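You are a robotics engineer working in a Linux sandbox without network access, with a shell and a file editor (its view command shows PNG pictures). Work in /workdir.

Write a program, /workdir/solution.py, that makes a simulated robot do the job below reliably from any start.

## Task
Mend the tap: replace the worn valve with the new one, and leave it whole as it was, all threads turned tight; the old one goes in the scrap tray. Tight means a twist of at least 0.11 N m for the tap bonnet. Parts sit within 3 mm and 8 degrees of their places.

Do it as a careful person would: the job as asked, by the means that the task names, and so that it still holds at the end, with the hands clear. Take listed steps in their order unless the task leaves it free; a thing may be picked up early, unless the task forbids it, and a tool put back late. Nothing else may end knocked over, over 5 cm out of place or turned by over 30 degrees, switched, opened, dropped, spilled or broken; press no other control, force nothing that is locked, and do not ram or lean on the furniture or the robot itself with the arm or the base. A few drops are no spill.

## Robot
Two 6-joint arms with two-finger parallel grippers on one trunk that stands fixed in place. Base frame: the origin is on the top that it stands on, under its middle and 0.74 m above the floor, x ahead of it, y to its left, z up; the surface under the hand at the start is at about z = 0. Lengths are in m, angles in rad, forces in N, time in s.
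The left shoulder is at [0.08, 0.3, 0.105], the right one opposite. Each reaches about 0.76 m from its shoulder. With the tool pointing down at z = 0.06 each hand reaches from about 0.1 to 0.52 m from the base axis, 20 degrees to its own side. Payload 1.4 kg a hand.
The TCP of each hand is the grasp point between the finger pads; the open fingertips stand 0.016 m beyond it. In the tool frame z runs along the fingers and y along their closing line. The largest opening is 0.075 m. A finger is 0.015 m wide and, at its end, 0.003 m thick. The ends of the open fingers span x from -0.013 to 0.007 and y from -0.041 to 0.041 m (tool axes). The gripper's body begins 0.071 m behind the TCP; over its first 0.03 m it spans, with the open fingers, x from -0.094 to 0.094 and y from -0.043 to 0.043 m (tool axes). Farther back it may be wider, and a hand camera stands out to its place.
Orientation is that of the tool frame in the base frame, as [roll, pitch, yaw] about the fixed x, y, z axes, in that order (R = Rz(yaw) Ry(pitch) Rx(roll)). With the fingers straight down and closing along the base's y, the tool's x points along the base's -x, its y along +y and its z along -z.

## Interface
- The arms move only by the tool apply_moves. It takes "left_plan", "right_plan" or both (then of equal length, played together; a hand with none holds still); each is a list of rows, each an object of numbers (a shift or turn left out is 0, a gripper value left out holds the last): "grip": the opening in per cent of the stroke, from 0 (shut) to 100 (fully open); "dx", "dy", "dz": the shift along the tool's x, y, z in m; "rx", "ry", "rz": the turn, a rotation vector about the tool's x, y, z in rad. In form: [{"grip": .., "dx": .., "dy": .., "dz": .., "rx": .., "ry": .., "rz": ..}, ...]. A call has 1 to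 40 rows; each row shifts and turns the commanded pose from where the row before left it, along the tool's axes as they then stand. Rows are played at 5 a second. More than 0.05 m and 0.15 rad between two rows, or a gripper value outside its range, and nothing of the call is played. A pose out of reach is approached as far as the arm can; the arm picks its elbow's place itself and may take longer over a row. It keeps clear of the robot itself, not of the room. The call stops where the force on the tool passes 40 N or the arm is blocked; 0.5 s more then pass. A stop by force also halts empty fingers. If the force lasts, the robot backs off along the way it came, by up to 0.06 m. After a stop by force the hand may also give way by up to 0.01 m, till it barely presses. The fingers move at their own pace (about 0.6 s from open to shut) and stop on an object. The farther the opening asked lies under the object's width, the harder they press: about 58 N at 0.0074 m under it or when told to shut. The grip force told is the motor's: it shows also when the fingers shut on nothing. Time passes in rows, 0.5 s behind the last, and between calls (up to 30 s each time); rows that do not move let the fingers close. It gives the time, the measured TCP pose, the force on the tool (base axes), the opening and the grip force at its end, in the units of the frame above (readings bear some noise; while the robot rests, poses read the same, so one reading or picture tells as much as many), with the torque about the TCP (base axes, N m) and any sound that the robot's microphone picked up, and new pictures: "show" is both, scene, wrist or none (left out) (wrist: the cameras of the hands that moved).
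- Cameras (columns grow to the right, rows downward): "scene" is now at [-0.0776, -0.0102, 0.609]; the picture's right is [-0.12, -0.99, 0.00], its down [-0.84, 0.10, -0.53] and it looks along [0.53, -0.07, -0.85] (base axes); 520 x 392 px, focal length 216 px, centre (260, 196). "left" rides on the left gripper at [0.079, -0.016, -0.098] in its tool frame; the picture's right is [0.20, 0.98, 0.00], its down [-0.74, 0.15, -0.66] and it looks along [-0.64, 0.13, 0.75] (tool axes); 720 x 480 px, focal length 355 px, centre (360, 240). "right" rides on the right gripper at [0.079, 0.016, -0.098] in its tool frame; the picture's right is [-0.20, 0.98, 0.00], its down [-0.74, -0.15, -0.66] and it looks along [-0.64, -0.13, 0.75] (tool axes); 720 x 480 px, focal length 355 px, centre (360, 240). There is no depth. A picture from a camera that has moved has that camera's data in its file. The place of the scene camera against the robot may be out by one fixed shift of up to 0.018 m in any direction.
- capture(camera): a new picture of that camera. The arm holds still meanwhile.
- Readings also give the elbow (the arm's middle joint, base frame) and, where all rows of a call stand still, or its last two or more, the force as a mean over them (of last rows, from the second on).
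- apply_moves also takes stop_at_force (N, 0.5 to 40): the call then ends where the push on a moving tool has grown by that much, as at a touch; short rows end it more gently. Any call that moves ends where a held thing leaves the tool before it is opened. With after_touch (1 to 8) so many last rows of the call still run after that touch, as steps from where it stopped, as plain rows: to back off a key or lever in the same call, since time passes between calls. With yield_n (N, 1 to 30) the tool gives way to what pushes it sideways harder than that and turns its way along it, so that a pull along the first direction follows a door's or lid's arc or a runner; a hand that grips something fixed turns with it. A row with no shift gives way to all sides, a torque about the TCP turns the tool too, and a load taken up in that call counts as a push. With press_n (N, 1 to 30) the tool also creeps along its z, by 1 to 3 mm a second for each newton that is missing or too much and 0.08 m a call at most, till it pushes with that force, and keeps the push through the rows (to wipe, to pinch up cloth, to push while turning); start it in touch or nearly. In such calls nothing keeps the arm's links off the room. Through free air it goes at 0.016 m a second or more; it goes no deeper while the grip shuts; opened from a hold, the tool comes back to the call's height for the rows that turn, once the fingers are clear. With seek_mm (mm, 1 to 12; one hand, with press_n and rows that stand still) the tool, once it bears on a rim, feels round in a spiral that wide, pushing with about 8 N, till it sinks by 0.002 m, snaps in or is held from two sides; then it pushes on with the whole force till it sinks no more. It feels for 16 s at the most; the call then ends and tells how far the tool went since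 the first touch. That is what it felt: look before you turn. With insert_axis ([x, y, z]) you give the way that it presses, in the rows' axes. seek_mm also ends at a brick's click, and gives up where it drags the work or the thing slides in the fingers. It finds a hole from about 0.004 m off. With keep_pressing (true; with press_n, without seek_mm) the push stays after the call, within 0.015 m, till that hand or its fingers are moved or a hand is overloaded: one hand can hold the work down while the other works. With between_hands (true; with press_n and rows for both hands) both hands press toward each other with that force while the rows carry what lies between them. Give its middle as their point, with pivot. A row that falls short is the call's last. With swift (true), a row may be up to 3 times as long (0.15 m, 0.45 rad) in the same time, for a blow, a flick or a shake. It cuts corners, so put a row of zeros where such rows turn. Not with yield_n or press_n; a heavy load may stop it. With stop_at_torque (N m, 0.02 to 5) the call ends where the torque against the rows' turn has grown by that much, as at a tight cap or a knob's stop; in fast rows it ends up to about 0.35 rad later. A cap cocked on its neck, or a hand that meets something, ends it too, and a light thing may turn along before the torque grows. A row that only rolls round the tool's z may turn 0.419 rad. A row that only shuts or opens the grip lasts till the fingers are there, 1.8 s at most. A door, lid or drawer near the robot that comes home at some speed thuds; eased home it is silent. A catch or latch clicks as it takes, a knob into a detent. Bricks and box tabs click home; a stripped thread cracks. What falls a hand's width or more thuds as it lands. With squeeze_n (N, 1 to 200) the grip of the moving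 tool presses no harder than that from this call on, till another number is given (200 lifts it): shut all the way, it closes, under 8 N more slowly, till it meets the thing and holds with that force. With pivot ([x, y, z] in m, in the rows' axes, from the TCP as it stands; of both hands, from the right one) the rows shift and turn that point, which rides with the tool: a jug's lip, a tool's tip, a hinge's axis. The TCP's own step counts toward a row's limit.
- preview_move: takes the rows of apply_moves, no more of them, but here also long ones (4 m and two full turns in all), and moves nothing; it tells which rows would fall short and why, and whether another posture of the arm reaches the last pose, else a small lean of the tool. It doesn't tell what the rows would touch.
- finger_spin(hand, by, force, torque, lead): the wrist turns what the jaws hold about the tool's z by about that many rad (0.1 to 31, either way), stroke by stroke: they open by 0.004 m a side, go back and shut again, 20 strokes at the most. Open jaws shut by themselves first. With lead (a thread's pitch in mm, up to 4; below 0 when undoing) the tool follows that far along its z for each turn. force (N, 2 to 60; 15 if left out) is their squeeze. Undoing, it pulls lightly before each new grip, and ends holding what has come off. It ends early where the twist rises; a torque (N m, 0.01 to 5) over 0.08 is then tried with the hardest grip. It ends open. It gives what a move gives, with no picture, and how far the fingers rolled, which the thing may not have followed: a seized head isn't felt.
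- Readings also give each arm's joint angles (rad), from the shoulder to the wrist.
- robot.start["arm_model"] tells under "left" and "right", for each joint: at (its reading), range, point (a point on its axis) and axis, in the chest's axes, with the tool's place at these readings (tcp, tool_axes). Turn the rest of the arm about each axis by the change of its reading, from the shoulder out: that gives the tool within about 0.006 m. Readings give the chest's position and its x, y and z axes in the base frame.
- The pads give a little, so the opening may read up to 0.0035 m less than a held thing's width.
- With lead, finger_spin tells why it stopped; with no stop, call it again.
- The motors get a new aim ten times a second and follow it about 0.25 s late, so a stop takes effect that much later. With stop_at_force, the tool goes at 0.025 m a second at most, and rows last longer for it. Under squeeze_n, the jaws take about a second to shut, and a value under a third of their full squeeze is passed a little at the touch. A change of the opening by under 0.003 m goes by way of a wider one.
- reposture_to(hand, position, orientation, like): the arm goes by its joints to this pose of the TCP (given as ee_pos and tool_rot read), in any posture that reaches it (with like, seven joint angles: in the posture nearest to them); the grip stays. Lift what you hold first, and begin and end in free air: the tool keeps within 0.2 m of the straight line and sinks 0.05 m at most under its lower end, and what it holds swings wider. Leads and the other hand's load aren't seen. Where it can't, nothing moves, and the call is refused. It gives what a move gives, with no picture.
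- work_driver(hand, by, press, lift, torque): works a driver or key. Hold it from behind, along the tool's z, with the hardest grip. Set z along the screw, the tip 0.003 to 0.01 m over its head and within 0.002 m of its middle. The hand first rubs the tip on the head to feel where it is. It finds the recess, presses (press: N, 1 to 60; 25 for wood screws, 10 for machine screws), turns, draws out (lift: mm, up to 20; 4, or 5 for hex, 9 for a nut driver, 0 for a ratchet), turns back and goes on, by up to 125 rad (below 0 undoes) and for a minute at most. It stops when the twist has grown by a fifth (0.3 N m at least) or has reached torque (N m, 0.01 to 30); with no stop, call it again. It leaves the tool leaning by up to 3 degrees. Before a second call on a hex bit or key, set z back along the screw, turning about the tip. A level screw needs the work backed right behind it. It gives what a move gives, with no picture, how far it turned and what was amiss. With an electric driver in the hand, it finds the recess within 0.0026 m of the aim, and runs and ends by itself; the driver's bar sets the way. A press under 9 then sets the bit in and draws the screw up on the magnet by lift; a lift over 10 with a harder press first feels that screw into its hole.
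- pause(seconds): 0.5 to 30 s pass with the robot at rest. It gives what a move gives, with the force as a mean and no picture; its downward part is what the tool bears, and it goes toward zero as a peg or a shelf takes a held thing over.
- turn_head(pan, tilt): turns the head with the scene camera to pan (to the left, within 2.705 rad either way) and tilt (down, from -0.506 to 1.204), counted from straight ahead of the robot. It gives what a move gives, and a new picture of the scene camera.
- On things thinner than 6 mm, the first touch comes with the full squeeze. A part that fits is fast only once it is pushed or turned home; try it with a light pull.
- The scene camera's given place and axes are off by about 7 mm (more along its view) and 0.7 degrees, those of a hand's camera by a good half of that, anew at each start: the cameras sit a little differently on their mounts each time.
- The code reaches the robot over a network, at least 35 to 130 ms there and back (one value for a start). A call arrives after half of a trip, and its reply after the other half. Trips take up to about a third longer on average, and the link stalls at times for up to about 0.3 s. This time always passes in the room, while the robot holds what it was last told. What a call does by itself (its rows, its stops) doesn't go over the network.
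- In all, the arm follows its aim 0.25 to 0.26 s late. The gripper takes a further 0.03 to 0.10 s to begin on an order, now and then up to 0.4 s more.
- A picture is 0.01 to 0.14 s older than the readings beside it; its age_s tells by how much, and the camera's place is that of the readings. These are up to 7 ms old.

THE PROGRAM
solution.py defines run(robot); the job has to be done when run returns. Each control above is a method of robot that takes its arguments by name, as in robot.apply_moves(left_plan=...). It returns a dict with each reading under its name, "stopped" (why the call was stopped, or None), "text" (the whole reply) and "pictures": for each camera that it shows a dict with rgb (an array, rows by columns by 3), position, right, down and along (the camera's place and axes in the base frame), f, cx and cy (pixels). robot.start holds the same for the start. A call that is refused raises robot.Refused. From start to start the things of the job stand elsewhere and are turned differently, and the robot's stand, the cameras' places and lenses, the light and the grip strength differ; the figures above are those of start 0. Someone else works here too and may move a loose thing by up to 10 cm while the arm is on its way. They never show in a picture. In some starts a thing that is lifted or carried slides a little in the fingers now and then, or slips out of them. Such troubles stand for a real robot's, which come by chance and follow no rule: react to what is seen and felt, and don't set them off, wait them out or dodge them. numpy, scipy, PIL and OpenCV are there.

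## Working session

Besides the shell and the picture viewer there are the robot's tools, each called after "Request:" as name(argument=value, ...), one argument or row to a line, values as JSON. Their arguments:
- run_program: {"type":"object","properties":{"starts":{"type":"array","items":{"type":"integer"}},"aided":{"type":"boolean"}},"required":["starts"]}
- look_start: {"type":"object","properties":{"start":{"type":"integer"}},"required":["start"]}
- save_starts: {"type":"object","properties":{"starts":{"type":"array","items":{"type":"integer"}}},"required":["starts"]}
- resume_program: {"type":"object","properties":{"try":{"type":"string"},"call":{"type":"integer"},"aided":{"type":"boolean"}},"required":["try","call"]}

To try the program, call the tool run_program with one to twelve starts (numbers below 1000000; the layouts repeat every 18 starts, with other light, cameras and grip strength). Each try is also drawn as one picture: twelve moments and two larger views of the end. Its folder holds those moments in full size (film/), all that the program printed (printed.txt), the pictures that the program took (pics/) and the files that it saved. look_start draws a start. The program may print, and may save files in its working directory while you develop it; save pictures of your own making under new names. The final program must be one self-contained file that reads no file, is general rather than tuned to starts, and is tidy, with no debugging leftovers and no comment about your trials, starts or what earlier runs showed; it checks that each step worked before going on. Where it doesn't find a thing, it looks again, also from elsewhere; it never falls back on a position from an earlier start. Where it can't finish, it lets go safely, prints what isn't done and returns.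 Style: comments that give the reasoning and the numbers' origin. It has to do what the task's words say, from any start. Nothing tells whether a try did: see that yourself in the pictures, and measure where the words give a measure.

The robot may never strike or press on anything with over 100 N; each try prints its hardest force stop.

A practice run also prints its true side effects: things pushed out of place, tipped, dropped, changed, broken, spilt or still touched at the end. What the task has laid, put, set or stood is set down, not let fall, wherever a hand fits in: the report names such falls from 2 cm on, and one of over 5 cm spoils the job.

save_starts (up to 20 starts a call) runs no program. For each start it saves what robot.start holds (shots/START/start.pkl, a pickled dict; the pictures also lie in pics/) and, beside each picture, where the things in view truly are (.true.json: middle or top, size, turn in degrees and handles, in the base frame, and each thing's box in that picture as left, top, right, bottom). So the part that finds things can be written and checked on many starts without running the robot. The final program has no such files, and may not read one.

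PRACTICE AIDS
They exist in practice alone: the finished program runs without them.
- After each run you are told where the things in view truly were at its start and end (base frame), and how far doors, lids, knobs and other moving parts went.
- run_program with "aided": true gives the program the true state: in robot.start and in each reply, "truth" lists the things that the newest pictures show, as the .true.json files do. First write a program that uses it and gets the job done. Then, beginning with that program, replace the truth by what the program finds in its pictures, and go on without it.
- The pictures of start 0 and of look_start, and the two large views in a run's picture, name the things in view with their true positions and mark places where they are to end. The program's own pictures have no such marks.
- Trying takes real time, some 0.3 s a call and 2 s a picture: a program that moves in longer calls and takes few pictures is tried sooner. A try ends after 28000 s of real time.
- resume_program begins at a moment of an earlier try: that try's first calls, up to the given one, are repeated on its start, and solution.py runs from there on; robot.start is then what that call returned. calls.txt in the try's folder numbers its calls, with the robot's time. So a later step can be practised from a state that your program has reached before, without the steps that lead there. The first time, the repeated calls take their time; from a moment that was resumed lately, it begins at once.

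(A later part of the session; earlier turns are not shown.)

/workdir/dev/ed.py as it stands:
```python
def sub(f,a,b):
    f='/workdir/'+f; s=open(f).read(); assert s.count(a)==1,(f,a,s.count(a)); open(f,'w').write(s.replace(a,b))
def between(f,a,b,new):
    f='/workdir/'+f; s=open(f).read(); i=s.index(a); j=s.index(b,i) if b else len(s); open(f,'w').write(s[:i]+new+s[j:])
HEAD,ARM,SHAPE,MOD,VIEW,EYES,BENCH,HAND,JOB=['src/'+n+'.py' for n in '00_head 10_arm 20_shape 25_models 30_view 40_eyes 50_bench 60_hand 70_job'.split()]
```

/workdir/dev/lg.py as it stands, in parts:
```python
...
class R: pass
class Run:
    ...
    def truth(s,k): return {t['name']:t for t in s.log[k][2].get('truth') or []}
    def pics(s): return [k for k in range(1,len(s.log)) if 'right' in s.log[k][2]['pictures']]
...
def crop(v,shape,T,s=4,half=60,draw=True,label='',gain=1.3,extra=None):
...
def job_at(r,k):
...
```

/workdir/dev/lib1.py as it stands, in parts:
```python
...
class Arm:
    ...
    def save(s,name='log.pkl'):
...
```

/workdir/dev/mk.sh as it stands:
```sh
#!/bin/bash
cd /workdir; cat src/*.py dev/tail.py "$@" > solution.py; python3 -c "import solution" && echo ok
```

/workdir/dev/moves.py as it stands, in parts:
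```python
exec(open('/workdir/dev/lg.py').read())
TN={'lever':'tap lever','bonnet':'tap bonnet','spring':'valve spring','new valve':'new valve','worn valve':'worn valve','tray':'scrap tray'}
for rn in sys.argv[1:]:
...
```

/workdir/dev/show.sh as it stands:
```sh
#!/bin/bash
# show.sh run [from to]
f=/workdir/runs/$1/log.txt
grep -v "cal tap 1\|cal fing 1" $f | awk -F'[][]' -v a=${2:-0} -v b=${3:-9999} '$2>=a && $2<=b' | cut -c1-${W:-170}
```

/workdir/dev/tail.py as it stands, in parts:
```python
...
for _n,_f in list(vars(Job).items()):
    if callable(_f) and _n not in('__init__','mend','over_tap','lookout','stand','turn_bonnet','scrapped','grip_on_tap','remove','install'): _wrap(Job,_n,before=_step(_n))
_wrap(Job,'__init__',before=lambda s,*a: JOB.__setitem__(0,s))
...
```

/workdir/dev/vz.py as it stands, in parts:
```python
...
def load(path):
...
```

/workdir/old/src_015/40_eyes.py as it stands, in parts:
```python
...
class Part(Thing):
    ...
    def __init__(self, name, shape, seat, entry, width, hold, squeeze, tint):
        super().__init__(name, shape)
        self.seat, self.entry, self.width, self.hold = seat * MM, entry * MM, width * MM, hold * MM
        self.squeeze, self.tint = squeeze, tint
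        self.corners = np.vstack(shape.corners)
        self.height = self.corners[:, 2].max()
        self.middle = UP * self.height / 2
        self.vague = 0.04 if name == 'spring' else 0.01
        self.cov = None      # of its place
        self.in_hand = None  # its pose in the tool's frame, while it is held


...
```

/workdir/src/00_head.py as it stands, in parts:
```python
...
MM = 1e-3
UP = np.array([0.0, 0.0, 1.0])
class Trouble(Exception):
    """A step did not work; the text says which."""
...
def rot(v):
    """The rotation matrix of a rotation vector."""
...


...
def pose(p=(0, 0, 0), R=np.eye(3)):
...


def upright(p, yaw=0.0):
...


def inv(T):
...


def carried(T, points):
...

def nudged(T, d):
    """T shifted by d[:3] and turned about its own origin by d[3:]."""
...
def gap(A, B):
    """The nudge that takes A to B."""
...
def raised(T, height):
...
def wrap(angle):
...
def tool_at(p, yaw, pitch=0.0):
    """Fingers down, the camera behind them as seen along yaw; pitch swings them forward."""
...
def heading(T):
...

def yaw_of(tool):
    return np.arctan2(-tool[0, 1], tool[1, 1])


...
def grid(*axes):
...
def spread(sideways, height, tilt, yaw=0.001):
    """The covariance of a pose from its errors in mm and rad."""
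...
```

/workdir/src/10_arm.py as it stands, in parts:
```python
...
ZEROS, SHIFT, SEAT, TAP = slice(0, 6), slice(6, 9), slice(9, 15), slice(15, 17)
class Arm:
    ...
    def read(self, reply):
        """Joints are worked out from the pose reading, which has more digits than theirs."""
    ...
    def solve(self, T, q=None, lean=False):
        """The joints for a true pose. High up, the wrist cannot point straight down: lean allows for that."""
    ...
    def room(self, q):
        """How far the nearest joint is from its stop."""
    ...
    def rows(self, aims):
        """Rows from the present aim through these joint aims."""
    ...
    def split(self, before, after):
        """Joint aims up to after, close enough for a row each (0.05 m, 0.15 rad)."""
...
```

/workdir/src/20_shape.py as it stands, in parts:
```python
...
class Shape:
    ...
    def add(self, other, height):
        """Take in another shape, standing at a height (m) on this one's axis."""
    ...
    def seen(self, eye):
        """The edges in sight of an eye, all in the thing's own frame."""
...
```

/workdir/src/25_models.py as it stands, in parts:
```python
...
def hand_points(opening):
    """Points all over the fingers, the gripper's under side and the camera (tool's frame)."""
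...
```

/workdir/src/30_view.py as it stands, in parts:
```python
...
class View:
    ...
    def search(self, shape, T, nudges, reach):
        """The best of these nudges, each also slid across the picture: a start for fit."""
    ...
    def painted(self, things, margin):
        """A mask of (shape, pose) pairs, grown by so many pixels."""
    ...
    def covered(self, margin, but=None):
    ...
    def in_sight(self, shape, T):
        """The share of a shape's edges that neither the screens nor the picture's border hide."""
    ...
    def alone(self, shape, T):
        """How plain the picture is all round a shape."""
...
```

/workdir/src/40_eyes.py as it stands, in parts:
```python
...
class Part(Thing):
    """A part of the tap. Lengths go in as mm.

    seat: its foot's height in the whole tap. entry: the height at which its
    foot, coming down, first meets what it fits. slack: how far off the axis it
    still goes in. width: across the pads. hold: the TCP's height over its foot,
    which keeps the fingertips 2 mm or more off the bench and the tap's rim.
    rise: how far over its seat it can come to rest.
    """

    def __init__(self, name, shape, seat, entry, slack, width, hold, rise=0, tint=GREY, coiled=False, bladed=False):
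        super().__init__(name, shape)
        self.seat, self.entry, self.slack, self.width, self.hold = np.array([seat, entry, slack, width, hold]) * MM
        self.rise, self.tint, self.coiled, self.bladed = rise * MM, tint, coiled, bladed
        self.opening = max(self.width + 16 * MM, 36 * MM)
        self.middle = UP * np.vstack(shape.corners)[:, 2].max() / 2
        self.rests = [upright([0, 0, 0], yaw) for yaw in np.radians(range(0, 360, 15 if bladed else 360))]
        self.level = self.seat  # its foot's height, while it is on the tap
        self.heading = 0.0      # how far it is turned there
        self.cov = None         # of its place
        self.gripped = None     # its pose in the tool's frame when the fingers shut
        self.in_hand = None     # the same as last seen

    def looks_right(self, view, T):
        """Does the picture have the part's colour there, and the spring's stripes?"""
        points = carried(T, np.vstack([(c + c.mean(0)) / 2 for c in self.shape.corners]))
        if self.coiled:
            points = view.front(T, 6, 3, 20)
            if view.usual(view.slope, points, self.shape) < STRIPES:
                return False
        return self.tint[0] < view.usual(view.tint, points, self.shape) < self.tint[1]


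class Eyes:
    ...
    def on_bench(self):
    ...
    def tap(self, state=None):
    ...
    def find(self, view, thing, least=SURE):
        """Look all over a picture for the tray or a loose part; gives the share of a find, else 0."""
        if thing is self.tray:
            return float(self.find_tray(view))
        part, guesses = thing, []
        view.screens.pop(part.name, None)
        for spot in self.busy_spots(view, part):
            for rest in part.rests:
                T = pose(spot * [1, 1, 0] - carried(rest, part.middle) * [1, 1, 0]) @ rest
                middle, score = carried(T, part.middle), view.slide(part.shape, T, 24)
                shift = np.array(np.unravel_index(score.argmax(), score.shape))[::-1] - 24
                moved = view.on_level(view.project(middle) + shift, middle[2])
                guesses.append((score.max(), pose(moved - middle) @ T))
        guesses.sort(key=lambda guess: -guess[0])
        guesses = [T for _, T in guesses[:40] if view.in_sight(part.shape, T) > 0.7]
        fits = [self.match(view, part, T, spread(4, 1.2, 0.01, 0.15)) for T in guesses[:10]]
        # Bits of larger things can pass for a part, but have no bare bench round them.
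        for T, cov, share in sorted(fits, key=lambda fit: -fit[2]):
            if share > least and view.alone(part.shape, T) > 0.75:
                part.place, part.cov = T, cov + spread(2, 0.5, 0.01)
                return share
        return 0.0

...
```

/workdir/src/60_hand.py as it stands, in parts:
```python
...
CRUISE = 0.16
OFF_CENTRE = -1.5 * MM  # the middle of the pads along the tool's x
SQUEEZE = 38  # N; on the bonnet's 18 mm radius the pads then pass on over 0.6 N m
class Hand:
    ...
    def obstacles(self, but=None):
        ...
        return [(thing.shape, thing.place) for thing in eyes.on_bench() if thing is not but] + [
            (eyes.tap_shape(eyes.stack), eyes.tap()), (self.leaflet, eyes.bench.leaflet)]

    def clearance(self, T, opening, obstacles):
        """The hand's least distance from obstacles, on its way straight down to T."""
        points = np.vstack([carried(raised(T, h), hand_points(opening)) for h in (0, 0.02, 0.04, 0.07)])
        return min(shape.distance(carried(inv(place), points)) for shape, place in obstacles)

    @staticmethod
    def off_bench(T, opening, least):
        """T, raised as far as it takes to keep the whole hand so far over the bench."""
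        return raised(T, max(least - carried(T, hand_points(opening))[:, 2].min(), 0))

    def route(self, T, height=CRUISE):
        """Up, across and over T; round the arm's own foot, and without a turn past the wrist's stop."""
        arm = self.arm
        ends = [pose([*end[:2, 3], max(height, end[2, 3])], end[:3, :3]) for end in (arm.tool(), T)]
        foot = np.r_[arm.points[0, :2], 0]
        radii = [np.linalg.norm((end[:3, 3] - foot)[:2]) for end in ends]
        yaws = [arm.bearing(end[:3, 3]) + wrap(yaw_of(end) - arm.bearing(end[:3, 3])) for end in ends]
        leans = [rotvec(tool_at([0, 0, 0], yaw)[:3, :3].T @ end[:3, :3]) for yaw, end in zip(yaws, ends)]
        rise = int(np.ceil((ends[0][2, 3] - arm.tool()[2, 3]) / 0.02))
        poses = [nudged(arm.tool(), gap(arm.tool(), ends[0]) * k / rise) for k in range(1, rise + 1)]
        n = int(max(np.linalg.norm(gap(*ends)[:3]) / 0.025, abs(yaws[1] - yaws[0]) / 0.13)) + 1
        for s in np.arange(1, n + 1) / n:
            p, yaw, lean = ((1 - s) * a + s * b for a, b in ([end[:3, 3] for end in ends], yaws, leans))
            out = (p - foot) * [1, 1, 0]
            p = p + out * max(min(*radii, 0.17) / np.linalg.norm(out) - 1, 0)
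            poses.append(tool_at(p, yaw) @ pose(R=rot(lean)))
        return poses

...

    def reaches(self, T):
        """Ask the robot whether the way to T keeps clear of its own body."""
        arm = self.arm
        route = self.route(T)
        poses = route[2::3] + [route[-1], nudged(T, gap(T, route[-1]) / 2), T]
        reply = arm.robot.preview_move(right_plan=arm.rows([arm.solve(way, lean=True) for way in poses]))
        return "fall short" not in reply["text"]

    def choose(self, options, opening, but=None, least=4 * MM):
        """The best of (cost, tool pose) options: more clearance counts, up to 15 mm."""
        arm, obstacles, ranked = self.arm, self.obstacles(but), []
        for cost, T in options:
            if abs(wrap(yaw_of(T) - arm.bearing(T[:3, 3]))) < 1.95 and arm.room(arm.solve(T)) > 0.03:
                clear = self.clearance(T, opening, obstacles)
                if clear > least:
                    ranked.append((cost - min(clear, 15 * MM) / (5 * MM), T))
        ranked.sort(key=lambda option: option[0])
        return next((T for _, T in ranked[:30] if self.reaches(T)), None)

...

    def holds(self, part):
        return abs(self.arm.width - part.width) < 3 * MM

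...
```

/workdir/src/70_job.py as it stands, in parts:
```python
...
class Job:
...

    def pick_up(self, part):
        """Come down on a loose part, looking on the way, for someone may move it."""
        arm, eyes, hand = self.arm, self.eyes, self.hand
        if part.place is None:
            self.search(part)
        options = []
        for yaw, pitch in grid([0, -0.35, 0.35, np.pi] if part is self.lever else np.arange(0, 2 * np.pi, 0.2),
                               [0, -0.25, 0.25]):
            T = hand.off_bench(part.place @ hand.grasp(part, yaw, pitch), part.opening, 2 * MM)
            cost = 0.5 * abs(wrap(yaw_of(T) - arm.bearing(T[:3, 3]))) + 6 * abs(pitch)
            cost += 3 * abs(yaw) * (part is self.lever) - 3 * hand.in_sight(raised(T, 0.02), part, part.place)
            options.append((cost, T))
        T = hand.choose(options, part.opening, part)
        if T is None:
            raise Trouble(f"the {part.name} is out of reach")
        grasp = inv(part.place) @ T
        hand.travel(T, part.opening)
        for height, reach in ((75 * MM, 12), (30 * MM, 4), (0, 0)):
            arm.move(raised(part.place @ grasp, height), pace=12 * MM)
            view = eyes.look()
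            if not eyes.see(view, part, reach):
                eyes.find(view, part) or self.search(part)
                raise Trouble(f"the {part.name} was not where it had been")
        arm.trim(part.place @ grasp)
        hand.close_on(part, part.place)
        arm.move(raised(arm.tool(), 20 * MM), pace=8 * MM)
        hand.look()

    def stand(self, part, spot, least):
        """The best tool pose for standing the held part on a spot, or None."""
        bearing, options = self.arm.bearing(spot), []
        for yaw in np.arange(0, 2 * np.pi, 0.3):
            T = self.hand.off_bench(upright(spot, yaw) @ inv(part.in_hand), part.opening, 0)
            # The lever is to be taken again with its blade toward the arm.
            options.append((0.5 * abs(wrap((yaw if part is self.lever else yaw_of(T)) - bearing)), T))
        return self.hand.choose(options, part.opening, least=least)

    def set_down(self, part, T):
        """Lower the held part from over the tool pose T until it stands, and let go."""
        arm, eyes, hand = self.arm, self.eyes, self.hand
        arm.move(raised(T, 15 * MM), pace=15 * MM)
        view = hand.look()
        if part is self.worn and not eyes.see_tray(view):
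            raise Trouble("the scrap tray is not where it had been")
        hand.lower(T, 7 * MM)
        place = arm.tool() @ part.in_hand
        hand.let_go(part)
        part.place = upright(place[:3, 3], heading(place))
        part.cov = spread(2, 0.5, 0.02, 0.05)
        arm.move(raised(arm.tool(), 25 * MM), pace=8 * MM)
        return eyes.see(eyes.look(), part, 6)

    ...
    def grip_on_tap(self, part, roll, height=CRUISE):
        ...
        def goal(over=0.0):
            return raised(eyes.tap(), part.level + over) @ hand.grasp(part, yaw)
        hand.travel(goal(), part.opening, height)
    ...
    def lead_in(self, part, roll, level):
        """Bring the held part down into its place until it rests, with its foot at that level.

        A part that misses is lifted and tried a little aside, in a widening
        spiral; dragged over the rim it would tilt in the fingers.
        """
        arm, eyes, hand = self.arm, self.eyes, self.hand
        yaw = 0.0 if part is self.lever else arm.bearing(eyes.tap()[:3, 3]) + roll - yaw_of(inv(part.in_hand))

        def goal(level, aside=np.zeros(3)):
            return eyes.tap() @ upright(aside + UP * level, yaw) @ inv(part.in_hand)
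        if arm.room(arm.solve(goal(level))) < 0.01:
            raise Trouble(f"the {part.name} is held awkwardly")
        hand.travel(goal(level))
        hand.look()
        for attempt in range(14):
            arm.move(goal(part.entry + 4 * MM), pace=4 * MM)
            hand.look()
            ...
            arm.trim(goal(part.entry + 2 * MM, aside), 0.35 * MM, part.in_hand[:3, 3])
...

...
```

View /tmp/a.png

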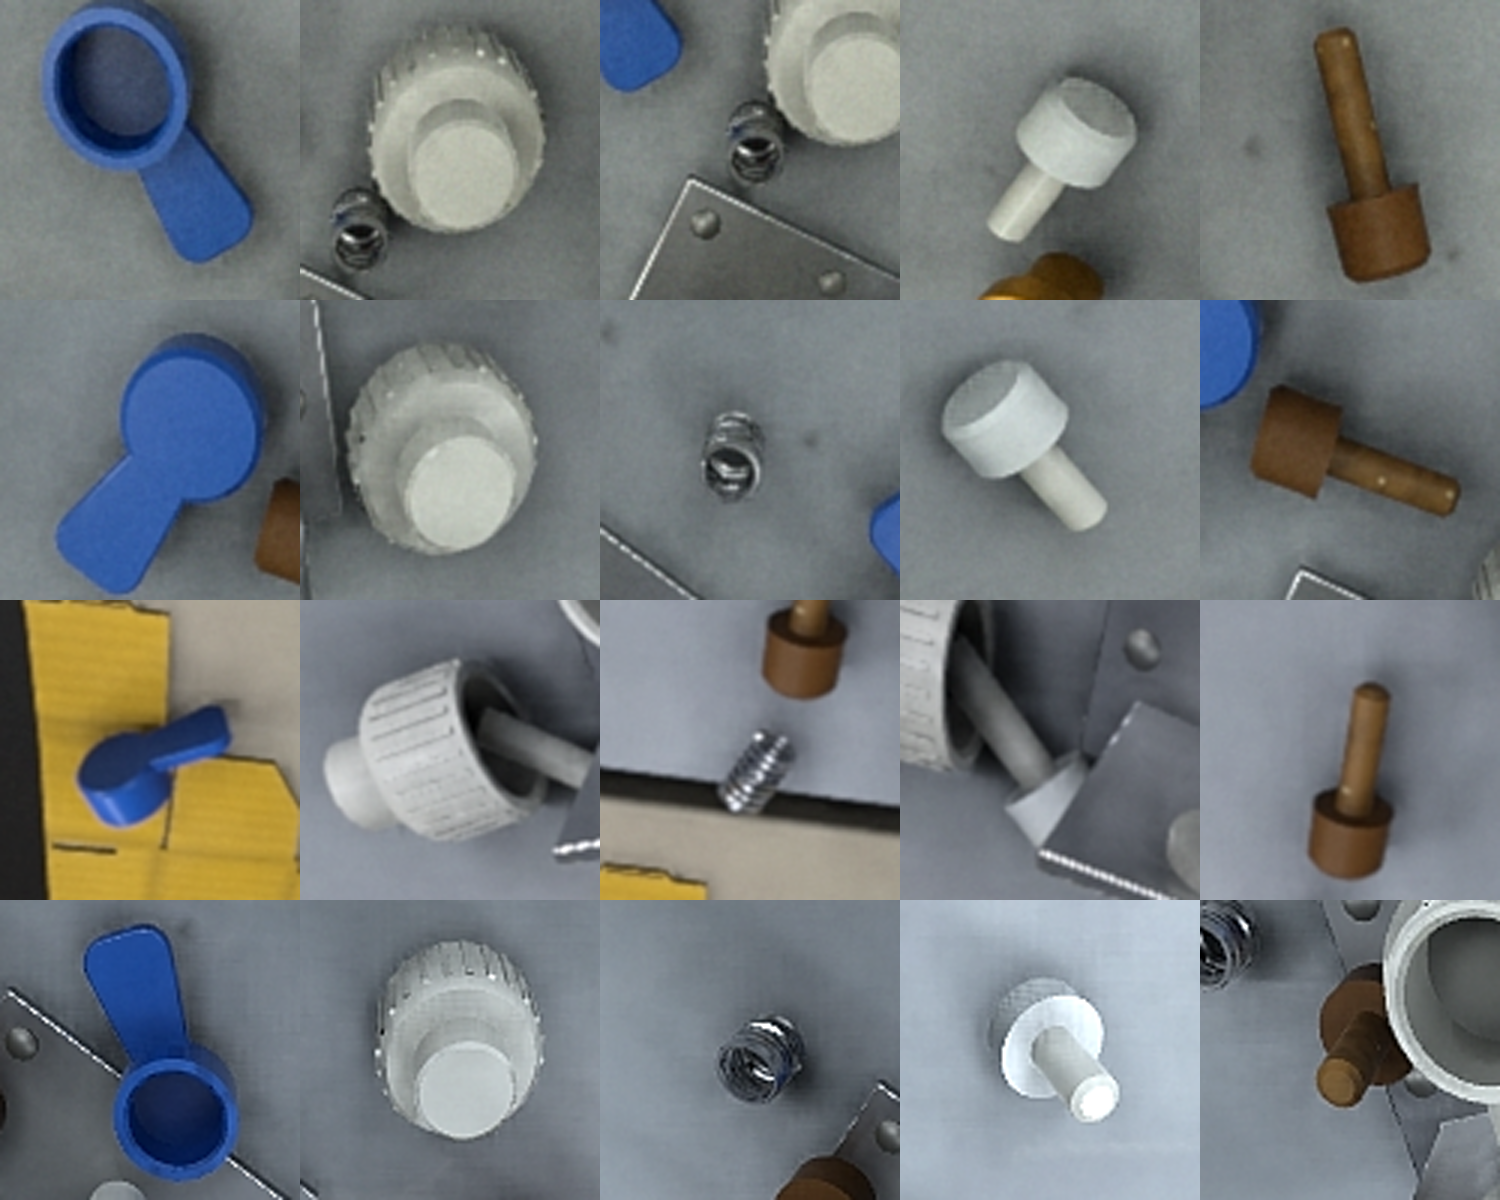

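```bash
cd /workdir; dev/show.sh 020_start33 88 102; cat > dev/t1.py <<'E'
exec(open('/workdir/dev/lg.py').read())
r=Run('020_start33')
for k in range(92,103):
    n,kw,o,i=r.log[k]
    print(k,n,i['stack'][1:],len(kw.get('right_plan',[])),[l for l in o['text'].split('\n') if not l.startswith(('time_s','left_','right_','chest','head pan'))],o.get('right_ee_pos'),o.get('right_joint angles'))
E
python3 dev/t1.py | cut -c1-600
```

```text
[88]    trim 0 [-0.1  0.1  1. ] [-0.8 -0.5  2.8]
[89]    close worn valve 0.0083 [-1.9  0.  43.3]
[92]    held 1 0.85 [-2.6 -0.1 43.5] [-0.6 -0.7] 
[93]   ! apply_moves  | None | heard: thud
[93] dropped worn valve [ 0.3 -0.2  0. ]
[94] pick_up new valve t=176
[98]    see new valve 1 0.78 [ 1.8 -2.   0.8  7.5 -0.2 -5. ] [  63.4 -103.8    0.6]
[100]    see new valve 1 0.81 [-0.4 -0.7  1.2  1.2 -2.3 -5. ] [  63.  -104.1    0.9]
[101]   ! apply_moves pick_up>move>follow>play | None | right hand out of reach, approached as far as the arm can: row 3 (row 3: the arm would meet the robot's body; shor
[101] TROUBLE a move ended early: out of reach
92 capture ['take_off', 'look', 'look', 'snap'] 0 ['taken'] None None
93 apply_moves [] 5 ["right joints allow a turn about the tool's z of: [2.094, -2.094]", 'heard: thud'] [0.2866, -0.2527, 0.1588] [0.199, 0.002, 0.0, 1.686, 1.433, 1.56, -0.009]
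94 capture ['look', 'snap'] 0 ['taken'] None None
95 preview_move ['pick_up', 'choose', 'reaches'] 7 ['every row is in reach'] None None
96 apply_moves ['pick_up', 'travel', 'follow', 'play'] 12 ["right joints allow a turn about the tool's z of: [2.269, -2.094]"] [0.0559, -0.1012, 0.1603] [1.574, -0.124, 0.0, 1.798, 1.445, 1.545, -0.017]
97 apply_moves ['pick_up', 'move', 'follow', 'play'] 4 ["right joints allow a turn about the tool's z of: [2.269, -2.094]"] [0.0564, -0.1009, 0.1181] [1.573, -0.127, 0.0, 1.969, 1.281, 1.545, -0.024]
98 capture ['pick_up', 'look', 'snap'] 0 ['taken'] None None
99 apply_moves ['pick_up', 'move', 'follow', 'play'] 4 ["right joints allow a turn about the tool's z of: [2.269, -2.094]"] [0.0609, -0.1017, 0.0742] [1.552, -0.129, 0.0, 2.143, 1.089, 1.545, -0.033]
100 capture ['pick_up', 'look', 'snap'] 0 ['taken'] None None
101 apply_moves ['pick_up', 'move', 'follow', 'play'] 3 ["right hand out of reach, approached as far as the arm can: row 3 (row 3: the arm would meet the robot's body; short by 0.011 m and 0.0 rad)", "right joints allow a turn about the tool's z of: [2.269, -1.047]"] [0.0578, -0.1027, 0.0546] [1.566, -0.101, 0.0, 2.201, 1.016, 1.545, -0.023]
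102 apply_moves ['travel', 'follow', 'play'] 12 ["right joints allow a turn about the tool's z of: [2.094, -2.269]"] [0.1808, -0.1428, 0.1573] [0.908, -0.113, 0.0, 1.803, 1.445, 1.562, 0.002]
```

```bash
cd /workdir; cp -r src old/src_020; cat > /tmp/e.py <<'E'
exec(open('/workdir/dev/ed.py').read())
# --- parts
sub(EYES,'''width: across the pads. hold: the TCP's height over its foot,
    which keeps the fingertips 2 mm or more off the bench and the tap's rim.''','''width: across the pads. hold: how far over its foot the pads
    take it, which keeps the fingertips 2 mm or more off the bench and the tap's rim.''')
sub(EYES,'''        self.middle = UP * np.vstack(shape.corners)[:, 2].max() / 2
        self.rests = [upright([0, 0, 0], yaw) for yaw in np.radians(range(0, 360, 15 if bladed else 360))]
''','''        self.corners = np.vstack(shape.corners)
        self.middle = UP * self.corners[:, 2].max() / 2
        # How it can come to rest and still be used: the lever upright, the others also on their side.
        turns = [rot(UP * yaw) for yaw in np.radians(range(0, 360, 15))]
        self.rests = turns if bladed else [np.eye(3)] + [R @ rot([0, np.pi / 2, 0]) for R in turns]
''')
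sub(EYES,'''    def looks_right(self''','''    def resting(self, spot, R):
        """Its pose when, turned by R, it touches a level surface with its middle over a spot."""
        return pose(spot - R @ self.middle * [1, 1, 0] - UP * (self.corners @ R[2]).min(), R)

    def looks_right(self''')
sub(EYES,'''            for rest in part.rests:
                T = pose(spot * [1, 1, 0] - carried(rest, part.middle) * [1, 1, 0]) @ rest
''','''            for R in part.rests:
                T = part.resting(spot * [1, 1, 0], R)
''')
sub(EYES,"spread(4, 1.2, 0.01, 0.15)) for T in guesses[:10]]","spread(4, 1.2, 0.01 + 0.05 * lying(T), 0.15)) for T in guesses[:10]]")
sub(HEAD,'''def yaw_of(tool):''','''def lying(T):
    return T[2, 2] < 0.7


def yaw_of(tool):''')
# --- hand
sub(HAND,"OFF_CENTRE = -1.5 * MM  # the middle of the pads along the tool's x","PADS = np.array([-1.5, 0, 11]) * MM  # the middle of the pads, 5 mm from their ends, in the tool's frame")
between(HAND,"    @staticmethod\n    def off_bench","    def route",'''    @staticmethod
    def off_bench(T, opening, least):
        """T, raised to keep the whole hand so far over the bench; None if that takes over 4 mm."""
        lift = least - carried(T, hand_points(opening))[:, 2].min()
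        return raised(T, max(lift, 0)) if lift < 4 * MM else None

''')
between(HAND,"    def reaches","    def choose",'''    def reaches(self, T, margin):
        """Ask the robot whether the way to T, and a margin round T, keep clear of its own body."""
        arm = self.arm
        route = self.route(T)
        poses = route[2::3] + [route[-1], nudged(T, gap(T, route[-1]) / 2)]
        poses += [pose(d) @ T for d in grid([-margin, margin], [-margin, margin], [-margin / 2])]
        reply = arm.robot.preview_move(right_plan=arm.rows([arm.solve(way, lean=True) for way in poses]))
        return "fall short" not in reply["text"]

''')
sub(HAND,"        return next((T for _, T in ranked[:30] if self.reaches(T)), None)","        return next((T for margin in (6 * MM, 0) for _, T in ranked[:30] if self.reaches(T, margin)), None)")
between(HAND,"    @staticmethod\n    def grasp","    def holds",'''    @staticmethod
    def grasp(part, place, yaw, pitch=0.0):
        """The tool's pose with the pads on a part that is at this place."""
        return tool_at(carried(place, UP * part.hold), yaw, pitch) @ pose(-PADS)

''')
# --- job
sub(JOB,"hold=43","hold=32"); sub(JOB,"hold=26","hold=15"); sub(JOB,"hold=20","hold=9"); sub(JOB,"hold=19","hold=8")
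sub(JOB,"return raised(eyes.tap(), part.level + over) @ hand.grasp(part, yaw)","return hand.grasp(part, raised(eyes.tap(), part.level + over), yaw)")
between(JOB,"    def pick_up","        if T is None:\n            raise Trouble(f\"the {part.name} is out of reach",'''    def grasps(self, part):
        """(cost, tool pose) options for a loose part. The nearer the fingers are to its axis, the better."""
        hand, place = self.hand, part.place
        yaws, pitches = np.arange(0, 2 * np.pi, 0.2), [0, -0.25, 0.25, -0.5, 0.5]
        if lying(place):
            yaws, pitches = np.arctan2(place[1, 2], place[0, 2]) + np.array([0, np.pi]), np.arange(-0.8, 0.8, 0.1)
        elif part.bladed:
            yaws = heading(place) + np.array([0, -0.35, 0.35, np.pi])
        for yaw, pitch in grid(yaws, pitches):
            T = hand.off_bench(hand.grasp(part, place, yaw, pitch), part.opening, 2 * MM)
            if T is not None:
                cost = 6 * askew(inv(T) @ place) + 0.5 * abs(wrap(yaw - self.arm.bearing(T[:3, 3])))
                cost += 3 * part.bladed * abs(wrap(yaw - heading(place)))
                yield cost - 3 * hand.in_sight(raised(T, 0.02), part, place), T

    def pick_up(self, part):
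        """Come down on a loose part, looking on the way, for someone may move it."""
        arm, eyes, hand = self.arm, self.eyes, self.hand
        if part.place is None:
            self.search(part)
        T = hand.choose(self.grasps(part), part.opening, part)
''')
between(JOB,"    def stand","    def set_down",'''    def stand(self, part, spot, least):
        """The best tool pose for standing the held part on a spot, or None.

        A part that was taken lying needs a hand that leans far over. Where the
        bench is in the way of that, the part is let go tilted and rocks upright.
        """
        hand, bearing, options = self.hand, self.arm.bearing(spot), []
        lean = np.arctan2(part.in_hand[0, 2], -part.in_hand[2, 2])
        for yaw, tilt in grid(np.arange(0, 2 * np.pi, 0.3), np.linspace(0, lean, 1 + int(abs(lean) / 0.1))):
            T = part.resting(spot, rot(UP * yaw) @ rot(part.in_hand[1, :3] * tilt)) @ inv(part.in_hand)
            T = hand.off_bench(T, part.opening, 0)
            if T is not None:
                # The lever is to be taken again with its blade toward the arm.
                options.append((20 * abs(tilt) + 0.5 * abs(wrap((yaw if part.bladed else yaw_of(T)) - bearing)), T))
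        return hand.choose(options, part.opening, least=least)

''')
sub(HEAD,'''def yaw_of(tool):''','''def askew(in_hand):
    """The angle between a part's axis and the fingers."""
    return np.arccos(np.clip(-in_hand[2, 2], -1, 1))


def yaw_of(tool):''')
sub(JOB,"        if arm.room(arm.solve(goal(level))) < 0.01:","        if askew(part.in_hand) > 0.35 or arm.room(arm.solve(goal(level))) < 0.01:")
sub('dev/tail.py',"'over_tap','lookout','stand',","'over_tap','lookout','stand','grasps',")
E
python3 /tmp/e.py; cat > dev/t1.py <<'E'
exec(open('/workdir/dev/lg.py').read())
r=Run('020_start31'); j,v=job_at(r,r.pics()[-2]); j.hand.reaches=lambda T,m:True
for part in (j.valve,j.spring,j.bonnet):
  for h in (0,1.5,3,4.5):
    t0=time.time()
    part.place=part.resting(np.array([.27,-.03,0]),rot(UP*h)@rot([0,np.pi/2,0]))
    T=j.hand.choose(j.grasps(part),part.opening,part)
    if T is None: print(part.name,h,None); continue
    part.in_hand=inv(T)@part.place; part.place=None
    S=j.stand(part,np.array([.25,-.03,0]),12*MM)
    pit=lambda T: np.degrees(np.arctan2(T[2,0],-T[2,2]))
    print(part.name,h,'yaw %.0f pitch %.0f askew %.0f'%(np.degrees(yaw_of(T)),pit(T),np.degrees(askew(part.in_hand))),carried(part.in_hand,UP*part.hold)*1000,
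       '| set', S is not None and 'yaw %.0f pitch %.0f tilt %.0f'%(np.degrees(yaw_of(S)),pit(S),np.degrees(np.arccos((S@part.in_hand)[2,2]))),'%.1fs'%(time.time()-t0))
E
python3 dev/t1.py | cut -c1-600
```

```text
new valve 0 yaw -0 pitch 29 askew 61 [-1.5  0.  11. ] | set False 0.3s
new valve 1.5 yaw 86 pitch 17 askew 73 [-1.5  0.  11. ] | set False 0.2s
new valve 3 yaw -8 pitch -40 askew 50 [-1.5 -0.  11. ] | set yaw -25 pitch 50 tilt 0 0.2s
new valve 4.5 yaw 78 pitch 0 askew 90 [-1.5 -0.  11. ] | set False 0.3s
spring 0 yaw -0 pitch 29 askew 61 [-3.   0.  13.8] | set False 0.2s
spring 1.5 yaw 86 pitch 17 askew 73 [-2.2  0.  13.2] | set False 0.2s
spring 3 yaw -8 pitch -40 askew 50 [ 0.9  0.  13.8] | set False 0.2s
spring 4.5 yaw 78 pitch 0 askew 90 [-1.5 -0.  11.6] | set False 0.3s
bonnet 0 yaw -0 pitch 29 askew 61 [-1.5  0.  11. ] | set False 0.3s
bonnet 1.5 yaw 86 pitch 23 askew 67 [-1.5  0.  11. ] | set False 0.2s
bonnet 3 yaw -8 pitch -40 askew 50 [-1.5  0.  11. ] | set False 0.2s
bonnet 4.5 yaw 78 pitch -11 askew 79 [-1.5 -0.  11. ] | set False 0.2s
```

```bash
cd /workdir; cat > dev/t2.py <<'E'
exec(open('/workdir/dev/lg.py').read())
r=Run('020_start31'); j,v=job_at(r,r.pics()[-2]); j.hand.reaches=lambda T,m:True
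print([(t.name,t.place[:3,3]) for t in j.eyes.on_bench()]); arm=j.arm
part=j.valve
for p in ([.27,-.03,0],[.17,-.05,0],[.3,-.27,0]):
  p=np.array(p); b=arm.bearing(p); print(p)
  for h in (0.011,.032):
   for roll in (-1.6,-.8,0,.8,1.6):
    s=''
    for pitch in np.arange(-1,1.01,.1):
        T=tool_at(p+UP*h,b+roll,pitch)@pose(-PADS); q=arm.solve(T)
        low=carried(T,hand_points(.036))[:,2].min()
        s+='b' if low<0 else 'j' if arm.room(q)<.03 else 'c' if j.hand.clearance(T,.036,j.hand.obstacles(part))<.004 else '.'
    print(h,roll,s[:10],s[10],s[11:])
part.in_hand=inv(tool_at([0,0,0],0,.7))@pose([0,0,0],rot([0,-np.pi/2,0]))
lean = np.arctan2(part.in_hand[0, 2], -part.in_hand[2, 2]); print(lean, askew(part.in_hand))
for t in (0,lean/2,lean): print(t,(rot(part.in_hand[1,:3]*t)@inv(part.in_hand)[:3,:3])[2,2]*100)
E
python3 dev/t2.py
```

```text
[('scrap tray', array([ 0.3, -0.3,  0. ]))]
[ 0.3 -0.   0. ]
0.011 -1.6 bbbb...... . ........bb
0.011 -0.8 bbbbjj.... . ........bb
0.011 0 bbbbjjj... . ........bb
0.011 0.8 bbbbjj.... . .cccccccbb
0.011 1.6 bbbb...... . ........bb
0.032 -1.6 bb........ . ........jj
0.032 -0.8 bbjjjj.... . ..........
0.032 0 bbjjjjjj.. . ..........
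0.032 0.8 bbjjjj.... . ..cccccccc
0.032 1.6 bb........ . ........jj
[ 0.2 -0.1  0. ]
0.011 -1.6 bbbbc..... . .......jbb
0.011 -0.8 bbbb...... . ........bb
0.011 0 bbbbj..... . ........bb
0.011 0.8 bbbb...... . ........bb
0.011 1.6 bbbb...... . .......jbb
0.032 -1.6 bbc.c..... . .......jjj
0.032 -0.8 bbjj...... . ..........
0.032 0 bbjjjj.... . ..........
0.032 0.8 bbjj...... . ..........
0.032 1.6 bb........ . .......jjj
[ 0.3 -0.3  0. ]
0.011 -1.6 bbbbccccc. . cccccccjbb
0.011 -0.8 bbbbcccccc c ccccccccbb
0.011 0 bbbbcccccc c ccccccccbb
0.011 0.8 bbbbcccccc c ccccccccbb
0.011 1.6 bbbbcccccc c cc.....jbb
0.032 -1.6 bbc.....c. . ...ccccjjj
0.032 -0.8 bbjccccccc c cccccccccc
0.032 0 bbjjjccccc c cccccccccc
0.032 0.8 bbjjcccccc c cccccccccc
0.032 1.6 bbcccccccc c .......jjj
0.8707963267948967 0.8707963267948967
0 -64.4217687237691
0.43539816339744836 -26.15249828899011
0.8707963267948967 16.99671429002411
```

```bash
cd /workdir; cat > /tmp/e.py <<'E'
exec(open('/workdir/dev/ed.py').read())
sub(JOB,"lean = np.arctan2(part.in_hand[0, 2], -part.in_hand[2, 2])","lean = np.arctan2(-part.in_hand[0, 2], -part.in_hand[2, 2])")
E
python3 /tmp/e.py; sed -i 's/np.arctan2(T\[2,0\],-T\[2,2\])/np.arctan2(-T[2,0],-T[2,2])/' dev/t1.py; python3 dev/t1.py
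cat > dev/t2.py <<'E'
exec(open('/workdir/dev/lg.py').read())
TN={'bonnet':'tap bonnet','spring':'valve spring','new valve':'new valve','worn valve':'worn valve'}
for s in (30,31,32,33):
  r=Run('020_start%d'%s); truth={}
  for k in r.pics(): truth.update(r.truth(k))
  for n,tn in TN.items():
    t=truth[tn]; out=[]; t0=time.time()
    for k in r.pics()[-10:]:
        j,v=job_at(r,k); part={p.name:p for p in j.eyes.parts}[n]; part.place=None
        sh=j.eyes.find(v,part,.45)
        if sh: out.append('%.2f%s:%.0f'%(sh,'L' if lying(part.place) else 'U',np.linalg.norm((carried(part.place,part.middle)-t['centre']+j.eyes.tap()[:3,3]*0-np.r_[j.arm.state[TAP]-[.246,-.16],0])[:2])*1000))
        else: out.append('-')
    print(s,n,t['tilt'],' '.join(out),'%.0fs'%(time.time()-t0))
E
python3 dev/t2.py
```

```text
new valve 0 yaw -0 pitch -29 askew 61 [-1.5  0.  11. ] | set yaw 52 pitch 55 tilt 6 1.1s
new valve 1.5 yaw 86 pitch -17 askew 73 [-1.5  0.  11. ] | set yaw 52 pitch 61 tilt 12 0.9s
new valve 3 yaw -8 pitch 40 askew 50 [-1.5 -0.  11. ] | set yaw -25 pitch -50 tilt 0 0.8s
new valve 4.5 yaw 78 pitch -0 askew 90 [-1.5 -0.  11. ] | set yaw -25 pitch -48 tilt 42 0.7s
spring 0 yaw -0 pitch -29 askew 61 [-3.   0.  13.8] | set yaw 52 pitch 49 tilt 12 0.6s
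spring 1.5 yaw 86 pitch -17 askew 73 [-2.2  0.  13.2] | set yaw 52 pitch 49 tilt 24 0.7s
spring 3 yaw -8 pitch 40 askew 50 [ 0.9  0.  13.8] | set yaw -8 pitch -37 tilt 12 0.5s
spring 4.5 yaw 78 pitch -0 askew 90 [-1.5 -0.  11.6] | set yaw -8 pitch -36 tilt 54 0.6s
bonnet 0 yaw -0 pitch -29 askew 61 [-1.5  0.  11. ] | set yaw 52 pitch 49 tilt 12 0.7s
bonnet 1.5 yaw 86 pitch -23 askew 67 [-1.5  0.  11. ] | set yaw 52 pitch 49 tilt 18 0.6s
bonnet 3 yaw -8 pitch 40 askew 50 [-1.5  0.  11. ] | set yaw -8 pitch -37 tilt 12 0.5s
bonnet 4.5 yaw 78 pitch 11 askew 79 [-1.5 -0.  11. ] | set yaw 129 pitch -42 tilt 36 0.6s
Still running in the background as job /tmp/bash_jobs.1000/c69ca3048200 (pid 5785).
```

```bash
tail -16 /tmp/bash_jobs.1000/c69ca3048200/stdout
```

```text
30 bonnet 0 0.69U:1 0.72U:1 0.64U:1 0.62U:0 0.49L:346 0.62L:69 0.51L:232 - 0.67U:1 0.51L:251 66s
30 spring 0 - - - - - - - - - - 31s
30 new valve 89 0.61L:435 0.71L:2 - - 0.61L:117 0.46L:387 0.74L:4 0.58L:611 - - 44s
30 worn valve 101 0.47L:1 - 0.64L:2 - 0.46L:61 - - 0.48L:368 0.60L:2 - 12s
31 bonnet 0 0.65U:1 0.67U:2 0.65U:0 0.48L:254 - 0.60L:51 0.46L:249 - 0.72U:0 - 60s
31 spring 0 0.71U:0 - 0.64U:2 - 0.83U:2 - - - 0.70U:2 - 32s
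31 new valve 89 0.84L:1 - - - - 0.81L:2 - - 0.75L:1 - 57s
31 worn valve 89 0.70L:0 0.72L:2 0.83L:1 - 0.84L:2 0.47L:264 - - 0.65L:0 - 15s
32 bonnet 90 0.45L:2 - 0.46L:1 0.48L:394 0.47L:3 - - - - - 60s
32 spring 90 - - - - - - - - - - 34s
32 new valve 89 - - - - - - - - - - 53s
32 worn valve 89 - - 0.69L:2 - 0.56L:1 0.80L:2 - 0.72L:0 0.73L:3 0.77L:1 12s
33 bonnet 0 0.73U:1 - 0.67U:0 0.51L:311 - - 0.48L:316 - 0.70U:1 0.49U:338 60s
33 spring 0 0.67U:1 - 0.81U:1 - - 0.60U:1 - - - 0.75U:0 29s
33 new valve 0 - - 0.86U:1 - - - 0.86U:2 - - 0.49L:214 53s
33 worn valve 0 0.89U:3 0.89U:1 - - - 0.85U:2 0.46L:232 0.56L:298 - 0.58L:314 13s
```

```bash
cd /workdir; cat > dev/t2.py <<'E'
exec(open('/workdir/dev/lg.py').read())
ims=[]
for s,n,ks in ((30,'bonnet',(4,5,6,9)),(30,'new valve',(0,4,7)),(30,'worn valve',(7,)),(31,'bonnet',(3,5)),(32,'bonnet',(0,3)),(33,'bonnet',(3,9)),(33,'worn valve',(7,9)),(33,'new valve',(9,)),(30,'worn valve',(0,))):
  r=Run('020_start%d'%s)
  for i in ks:
        k=r.pics()[-10:][i]
        j,v=job_at(r,k); part={p.name:p for p in j.eyes.parts}[n]; part.place=None
        sh=j.eyes.find(v,part,.45); T=part.place
        inner=v.painted([(part.shape,T)],0); 
        ims.append(crop(v,part.shape,T,2,70,label='%s %.2f a%.2f d%.2f'%(n[:4],sh,v.alone(part.shape,T),np.linalg.norm(T[:3,3]-v.camera[:3,3]))))
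from PIL import Image
while len(ims)%6: ims.append(ims[0]*0)
Image.fromarray(np.vstack([np.hstack(ims[i:i+6]) for i in range(0,len(ims),6)])).save('/tmp/a.png')
E
python3 dev/t2.py
```

```text
(no output)
```

View /tmp/a.png

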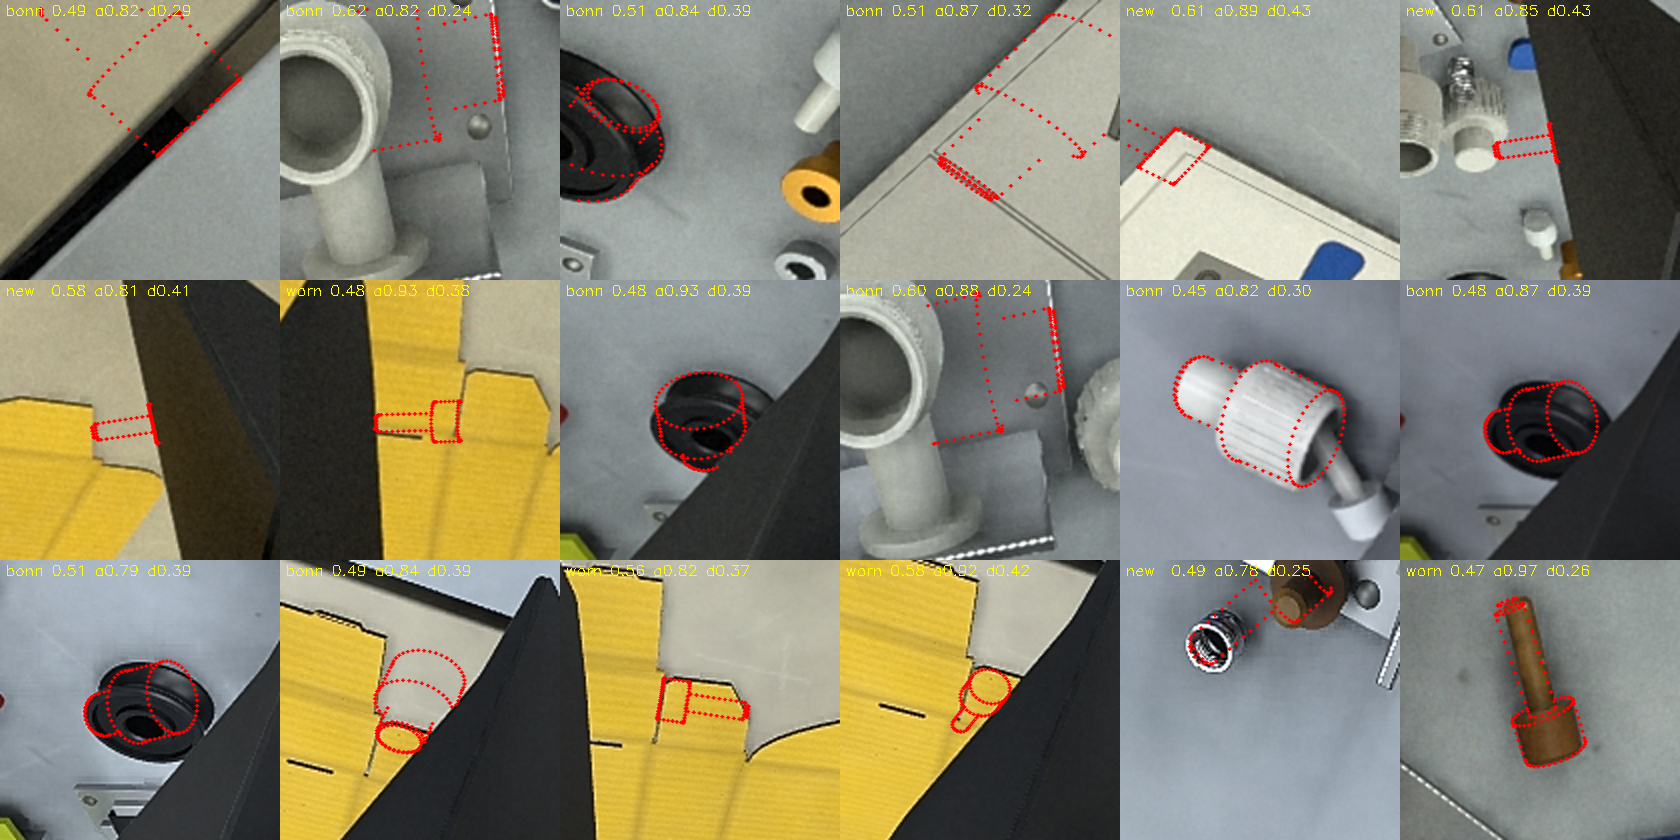

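```bash
cd /workdir; cat > dev/cands.py <<'E'
exec(open('/workdir/dev/lg.py').read())
TN={'bonnet':'tap bonnet','spring':'valve spring','new valve':'new valve','worn valve':'worn valve'}
out=[]
for s in map(int,sys.argv[1:]):
  r=Run('020_start%d'%s); truth={}
  for k in r.pics(): truth.update(r.truth(k))
  for n,tn in TN.items():
    t=truth[tn]
    for k in r.pics()[-10:]:
        j,v=job_at(r,k); part={p.name:p for p in j.eyes.parts}[n]; part.place=None; m=j.eyes.match; fits=[]
        def mm(*a,**kw): fits.append(m(*a,**kw)); return fits[-1]
        j.eyes.match=mm; j.eyes.find(v,part,.99); del j.eyes.match
        for T,_,sh in fits:
            if sh>.35: out.append((s,k,n,T,sh,np.linalg.norm((carried(T,part.middle)-t['centre']-np.r_[j.arm.state[TAP]-[.246,-.16],0])[:2])*1000,t['tilt']))
pickle.dump(out,open('/tmp/cands%s.pkl'%sys.argv[1],'wb'))
E
export OMP_NUM_THREADS=1 OPENBLAS_NUM_THREADS=1; (python3 dev/cands.py 30 31 & python3 dev/cands.py 32 33; wait); cat > dev/t2.py <<'E'
exec(open('/workdir/dev/lg.py').read())
C=pickle.load(open('/tmp/cands30.pkl','rb'))+pickle.load(open('/tmp/cands32.pkl','rb'))
R={s:Run('020_start%d'%s) for s in (30,31,32,33)}; seen=set(); rows=[]
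def outlined(v,shape,T):
    mask=v.painted([(shape,T)],0).astype(np.float32); sm=cv2.GaussianBlur(mask,(0,0),1.5)
    rim=(mask>0)&~(cv2.erode(mask,np.ones((3,3)))>0)&~v.covered(3,shape)
    gx,gy=cv2.Sobel(sm,cv2.CV_32F,1,0)[rim],cv2.Sobel(sm,cv2.CV_32F,0,1)[rim]
    kinds=np.round(np.arctan2(gy,gx)*8/np.pi).astype(int)%8
    M=np.array([cv2.dilate(m,np.ones((3,3)))[rim] for m in v.edge_maps]); val=M[kinds,np.arange(len(kinds))]
    return val.mean(),(val>.12).mean(),(cv2.dilate(v.slope,np.ones((3,3)))[rim]>.02).mean()
last=None
for s,k,n,T,sh,err,tilt in sorted(C,key=lambda c:(c[0],c[1],-c[4])):
    key=(s,k,n,lying(T),tuple((T[:2,3]*50).round()))
    if key in seen: continue
    seen.add(key)
    if last!=(s,k): j,v=job_at(R[s],k); last=(s,k)
    part={p.name:p for p in j.eyes.parts}[n]; a=v.alone(part.shape,T)
    good=err<5 and lying(T)==(tilt>45) and (n,s,k,'g') not in seen
    if good: seen.add((n,s,k,'g'))
    elif err<5 and lying(T)==(tilt>45): continue
    if a>.6: rows.append((good,n,'L' if lying(T) else 'U',sh,a,*outlined(v,part.shape,T),err))
for g in (True,False):
    rr=[x for x in rows if x[0]==g]; print(g,len(rr))
    for x in (sorted(rr,key=lambda x:x[6])[:14] if g else sorted(rr,key=lambda x:-x[6]-x[3])[:22]): print('  ',x[1],x[2],' '.join('%.2f'%y for y in x[3:8]),'%.0f'%x[8])
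E
python3 dev/t2.py
```

```text
True 54
   new valve L 0.52 0.70 0.44 0.90 0.97 0
   bonnet L 0.43 0.82 0.37 0.94 1.00 1
   bonnet L 0.45 0.82 0.41 0.94 0.98 2
   worn valve L 0.60 0.93 0.54 0.94 0.92 2
   bonnet L 0.47 0.83 0.46 0.96 0.98 3
   bonnet L 0.46 0.78 0.39 0.97 1.00 1
   bonnet U 0.64 0.86 0.33 0.97 0.99 1
   bonnet U 0.69 0.84 0.40 0.98 1.00 1
   bonnet U 0.65 0.91 0.40 0.98 1.00 0
   bonnet U 0.67 0.86 0.44 0.98 1.00 1
   bonnet U 0.72 0.94 0.42 0.99 1.00 0
   worn valve L 0.47 0.97 0.48 0.99 1.00 1
   spring U 0.92 0.71 0.46 1.00 1.00 0
   spring U 0.85 0.74 0.55 1.00 1.00 1
False 200
   bonnet L 0.55 0.88 0.40 0.98 1.00 242
   bonnet L 0.53 0.94 0.42 1.00 1.00 3
   bonnet L 0.55 0.62 0.50 0.98 1.00 330
   bonnet L 0.51 0.84 0.51 1.00 1.00 232
   bonnet L 0.53 0.88 0.35 0.96 0.98 1
   bonnet L 0.49 0.89 0.49 0.98 1.00 227
   worn valve L 0.47 0.95 0.33 1.00 1.00 264
   new valve L 0.56 0.85 0.35 0.90 1.00 170
   bonnet L 0.47 0.62 0.45 0.99 1.00 251
   bonnet L 0.51 0.67 0.45 0.94 1.00 237
   bonnet L 0.46 0.88 0.49 0.99 1.00 249
   bonnet L 0.45 0.91 0.48 1.00 1.00 241
   bonnet L 0.45 0.92 0.45 0.99 1.00 233
   bonnet L 0.48 0.78 0.36 0.96 0.99 238
   bonnet L 0.48 0.93 0.46 0.96 1.00 254
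   bonnet L 0.48 0.69 0.41 0.96 1.00 340
   bonnet L 0.53 0.94 0.46 0.90 1.00 242
   bonnet L 0.46 0.81 0.48 0.96 1.00 250
   bonnet L 0.46 0.92 0.43 0.97 1.00 246
   worn valve L 0.46 0.89 0.28 0.96 1.00 61
   new valve U 0.54 0.98 0.44 0.88 0.87 13
   bonnet L 0.49 0.65 0.36 0.91 1.00 232/workdir/dev/t2.py:10: RuntimeWarning: Mean of empty slice.
  return val.mean(),(val>.12).mean(),(cv2.dilate(v.slope,np.ones((3,3)))[rim]>.02).mean()
numpy/_core/_methods.py:144: RuntimeWarning: invalid value encountered in divide
  ret = ret.dtype.type(ret / rcount)
numpy/_core/_methods.py:144: RuntimeWarning: invalid value encountered in scalar divide
  ret = ret.dtype.type(ret / rcount)
```

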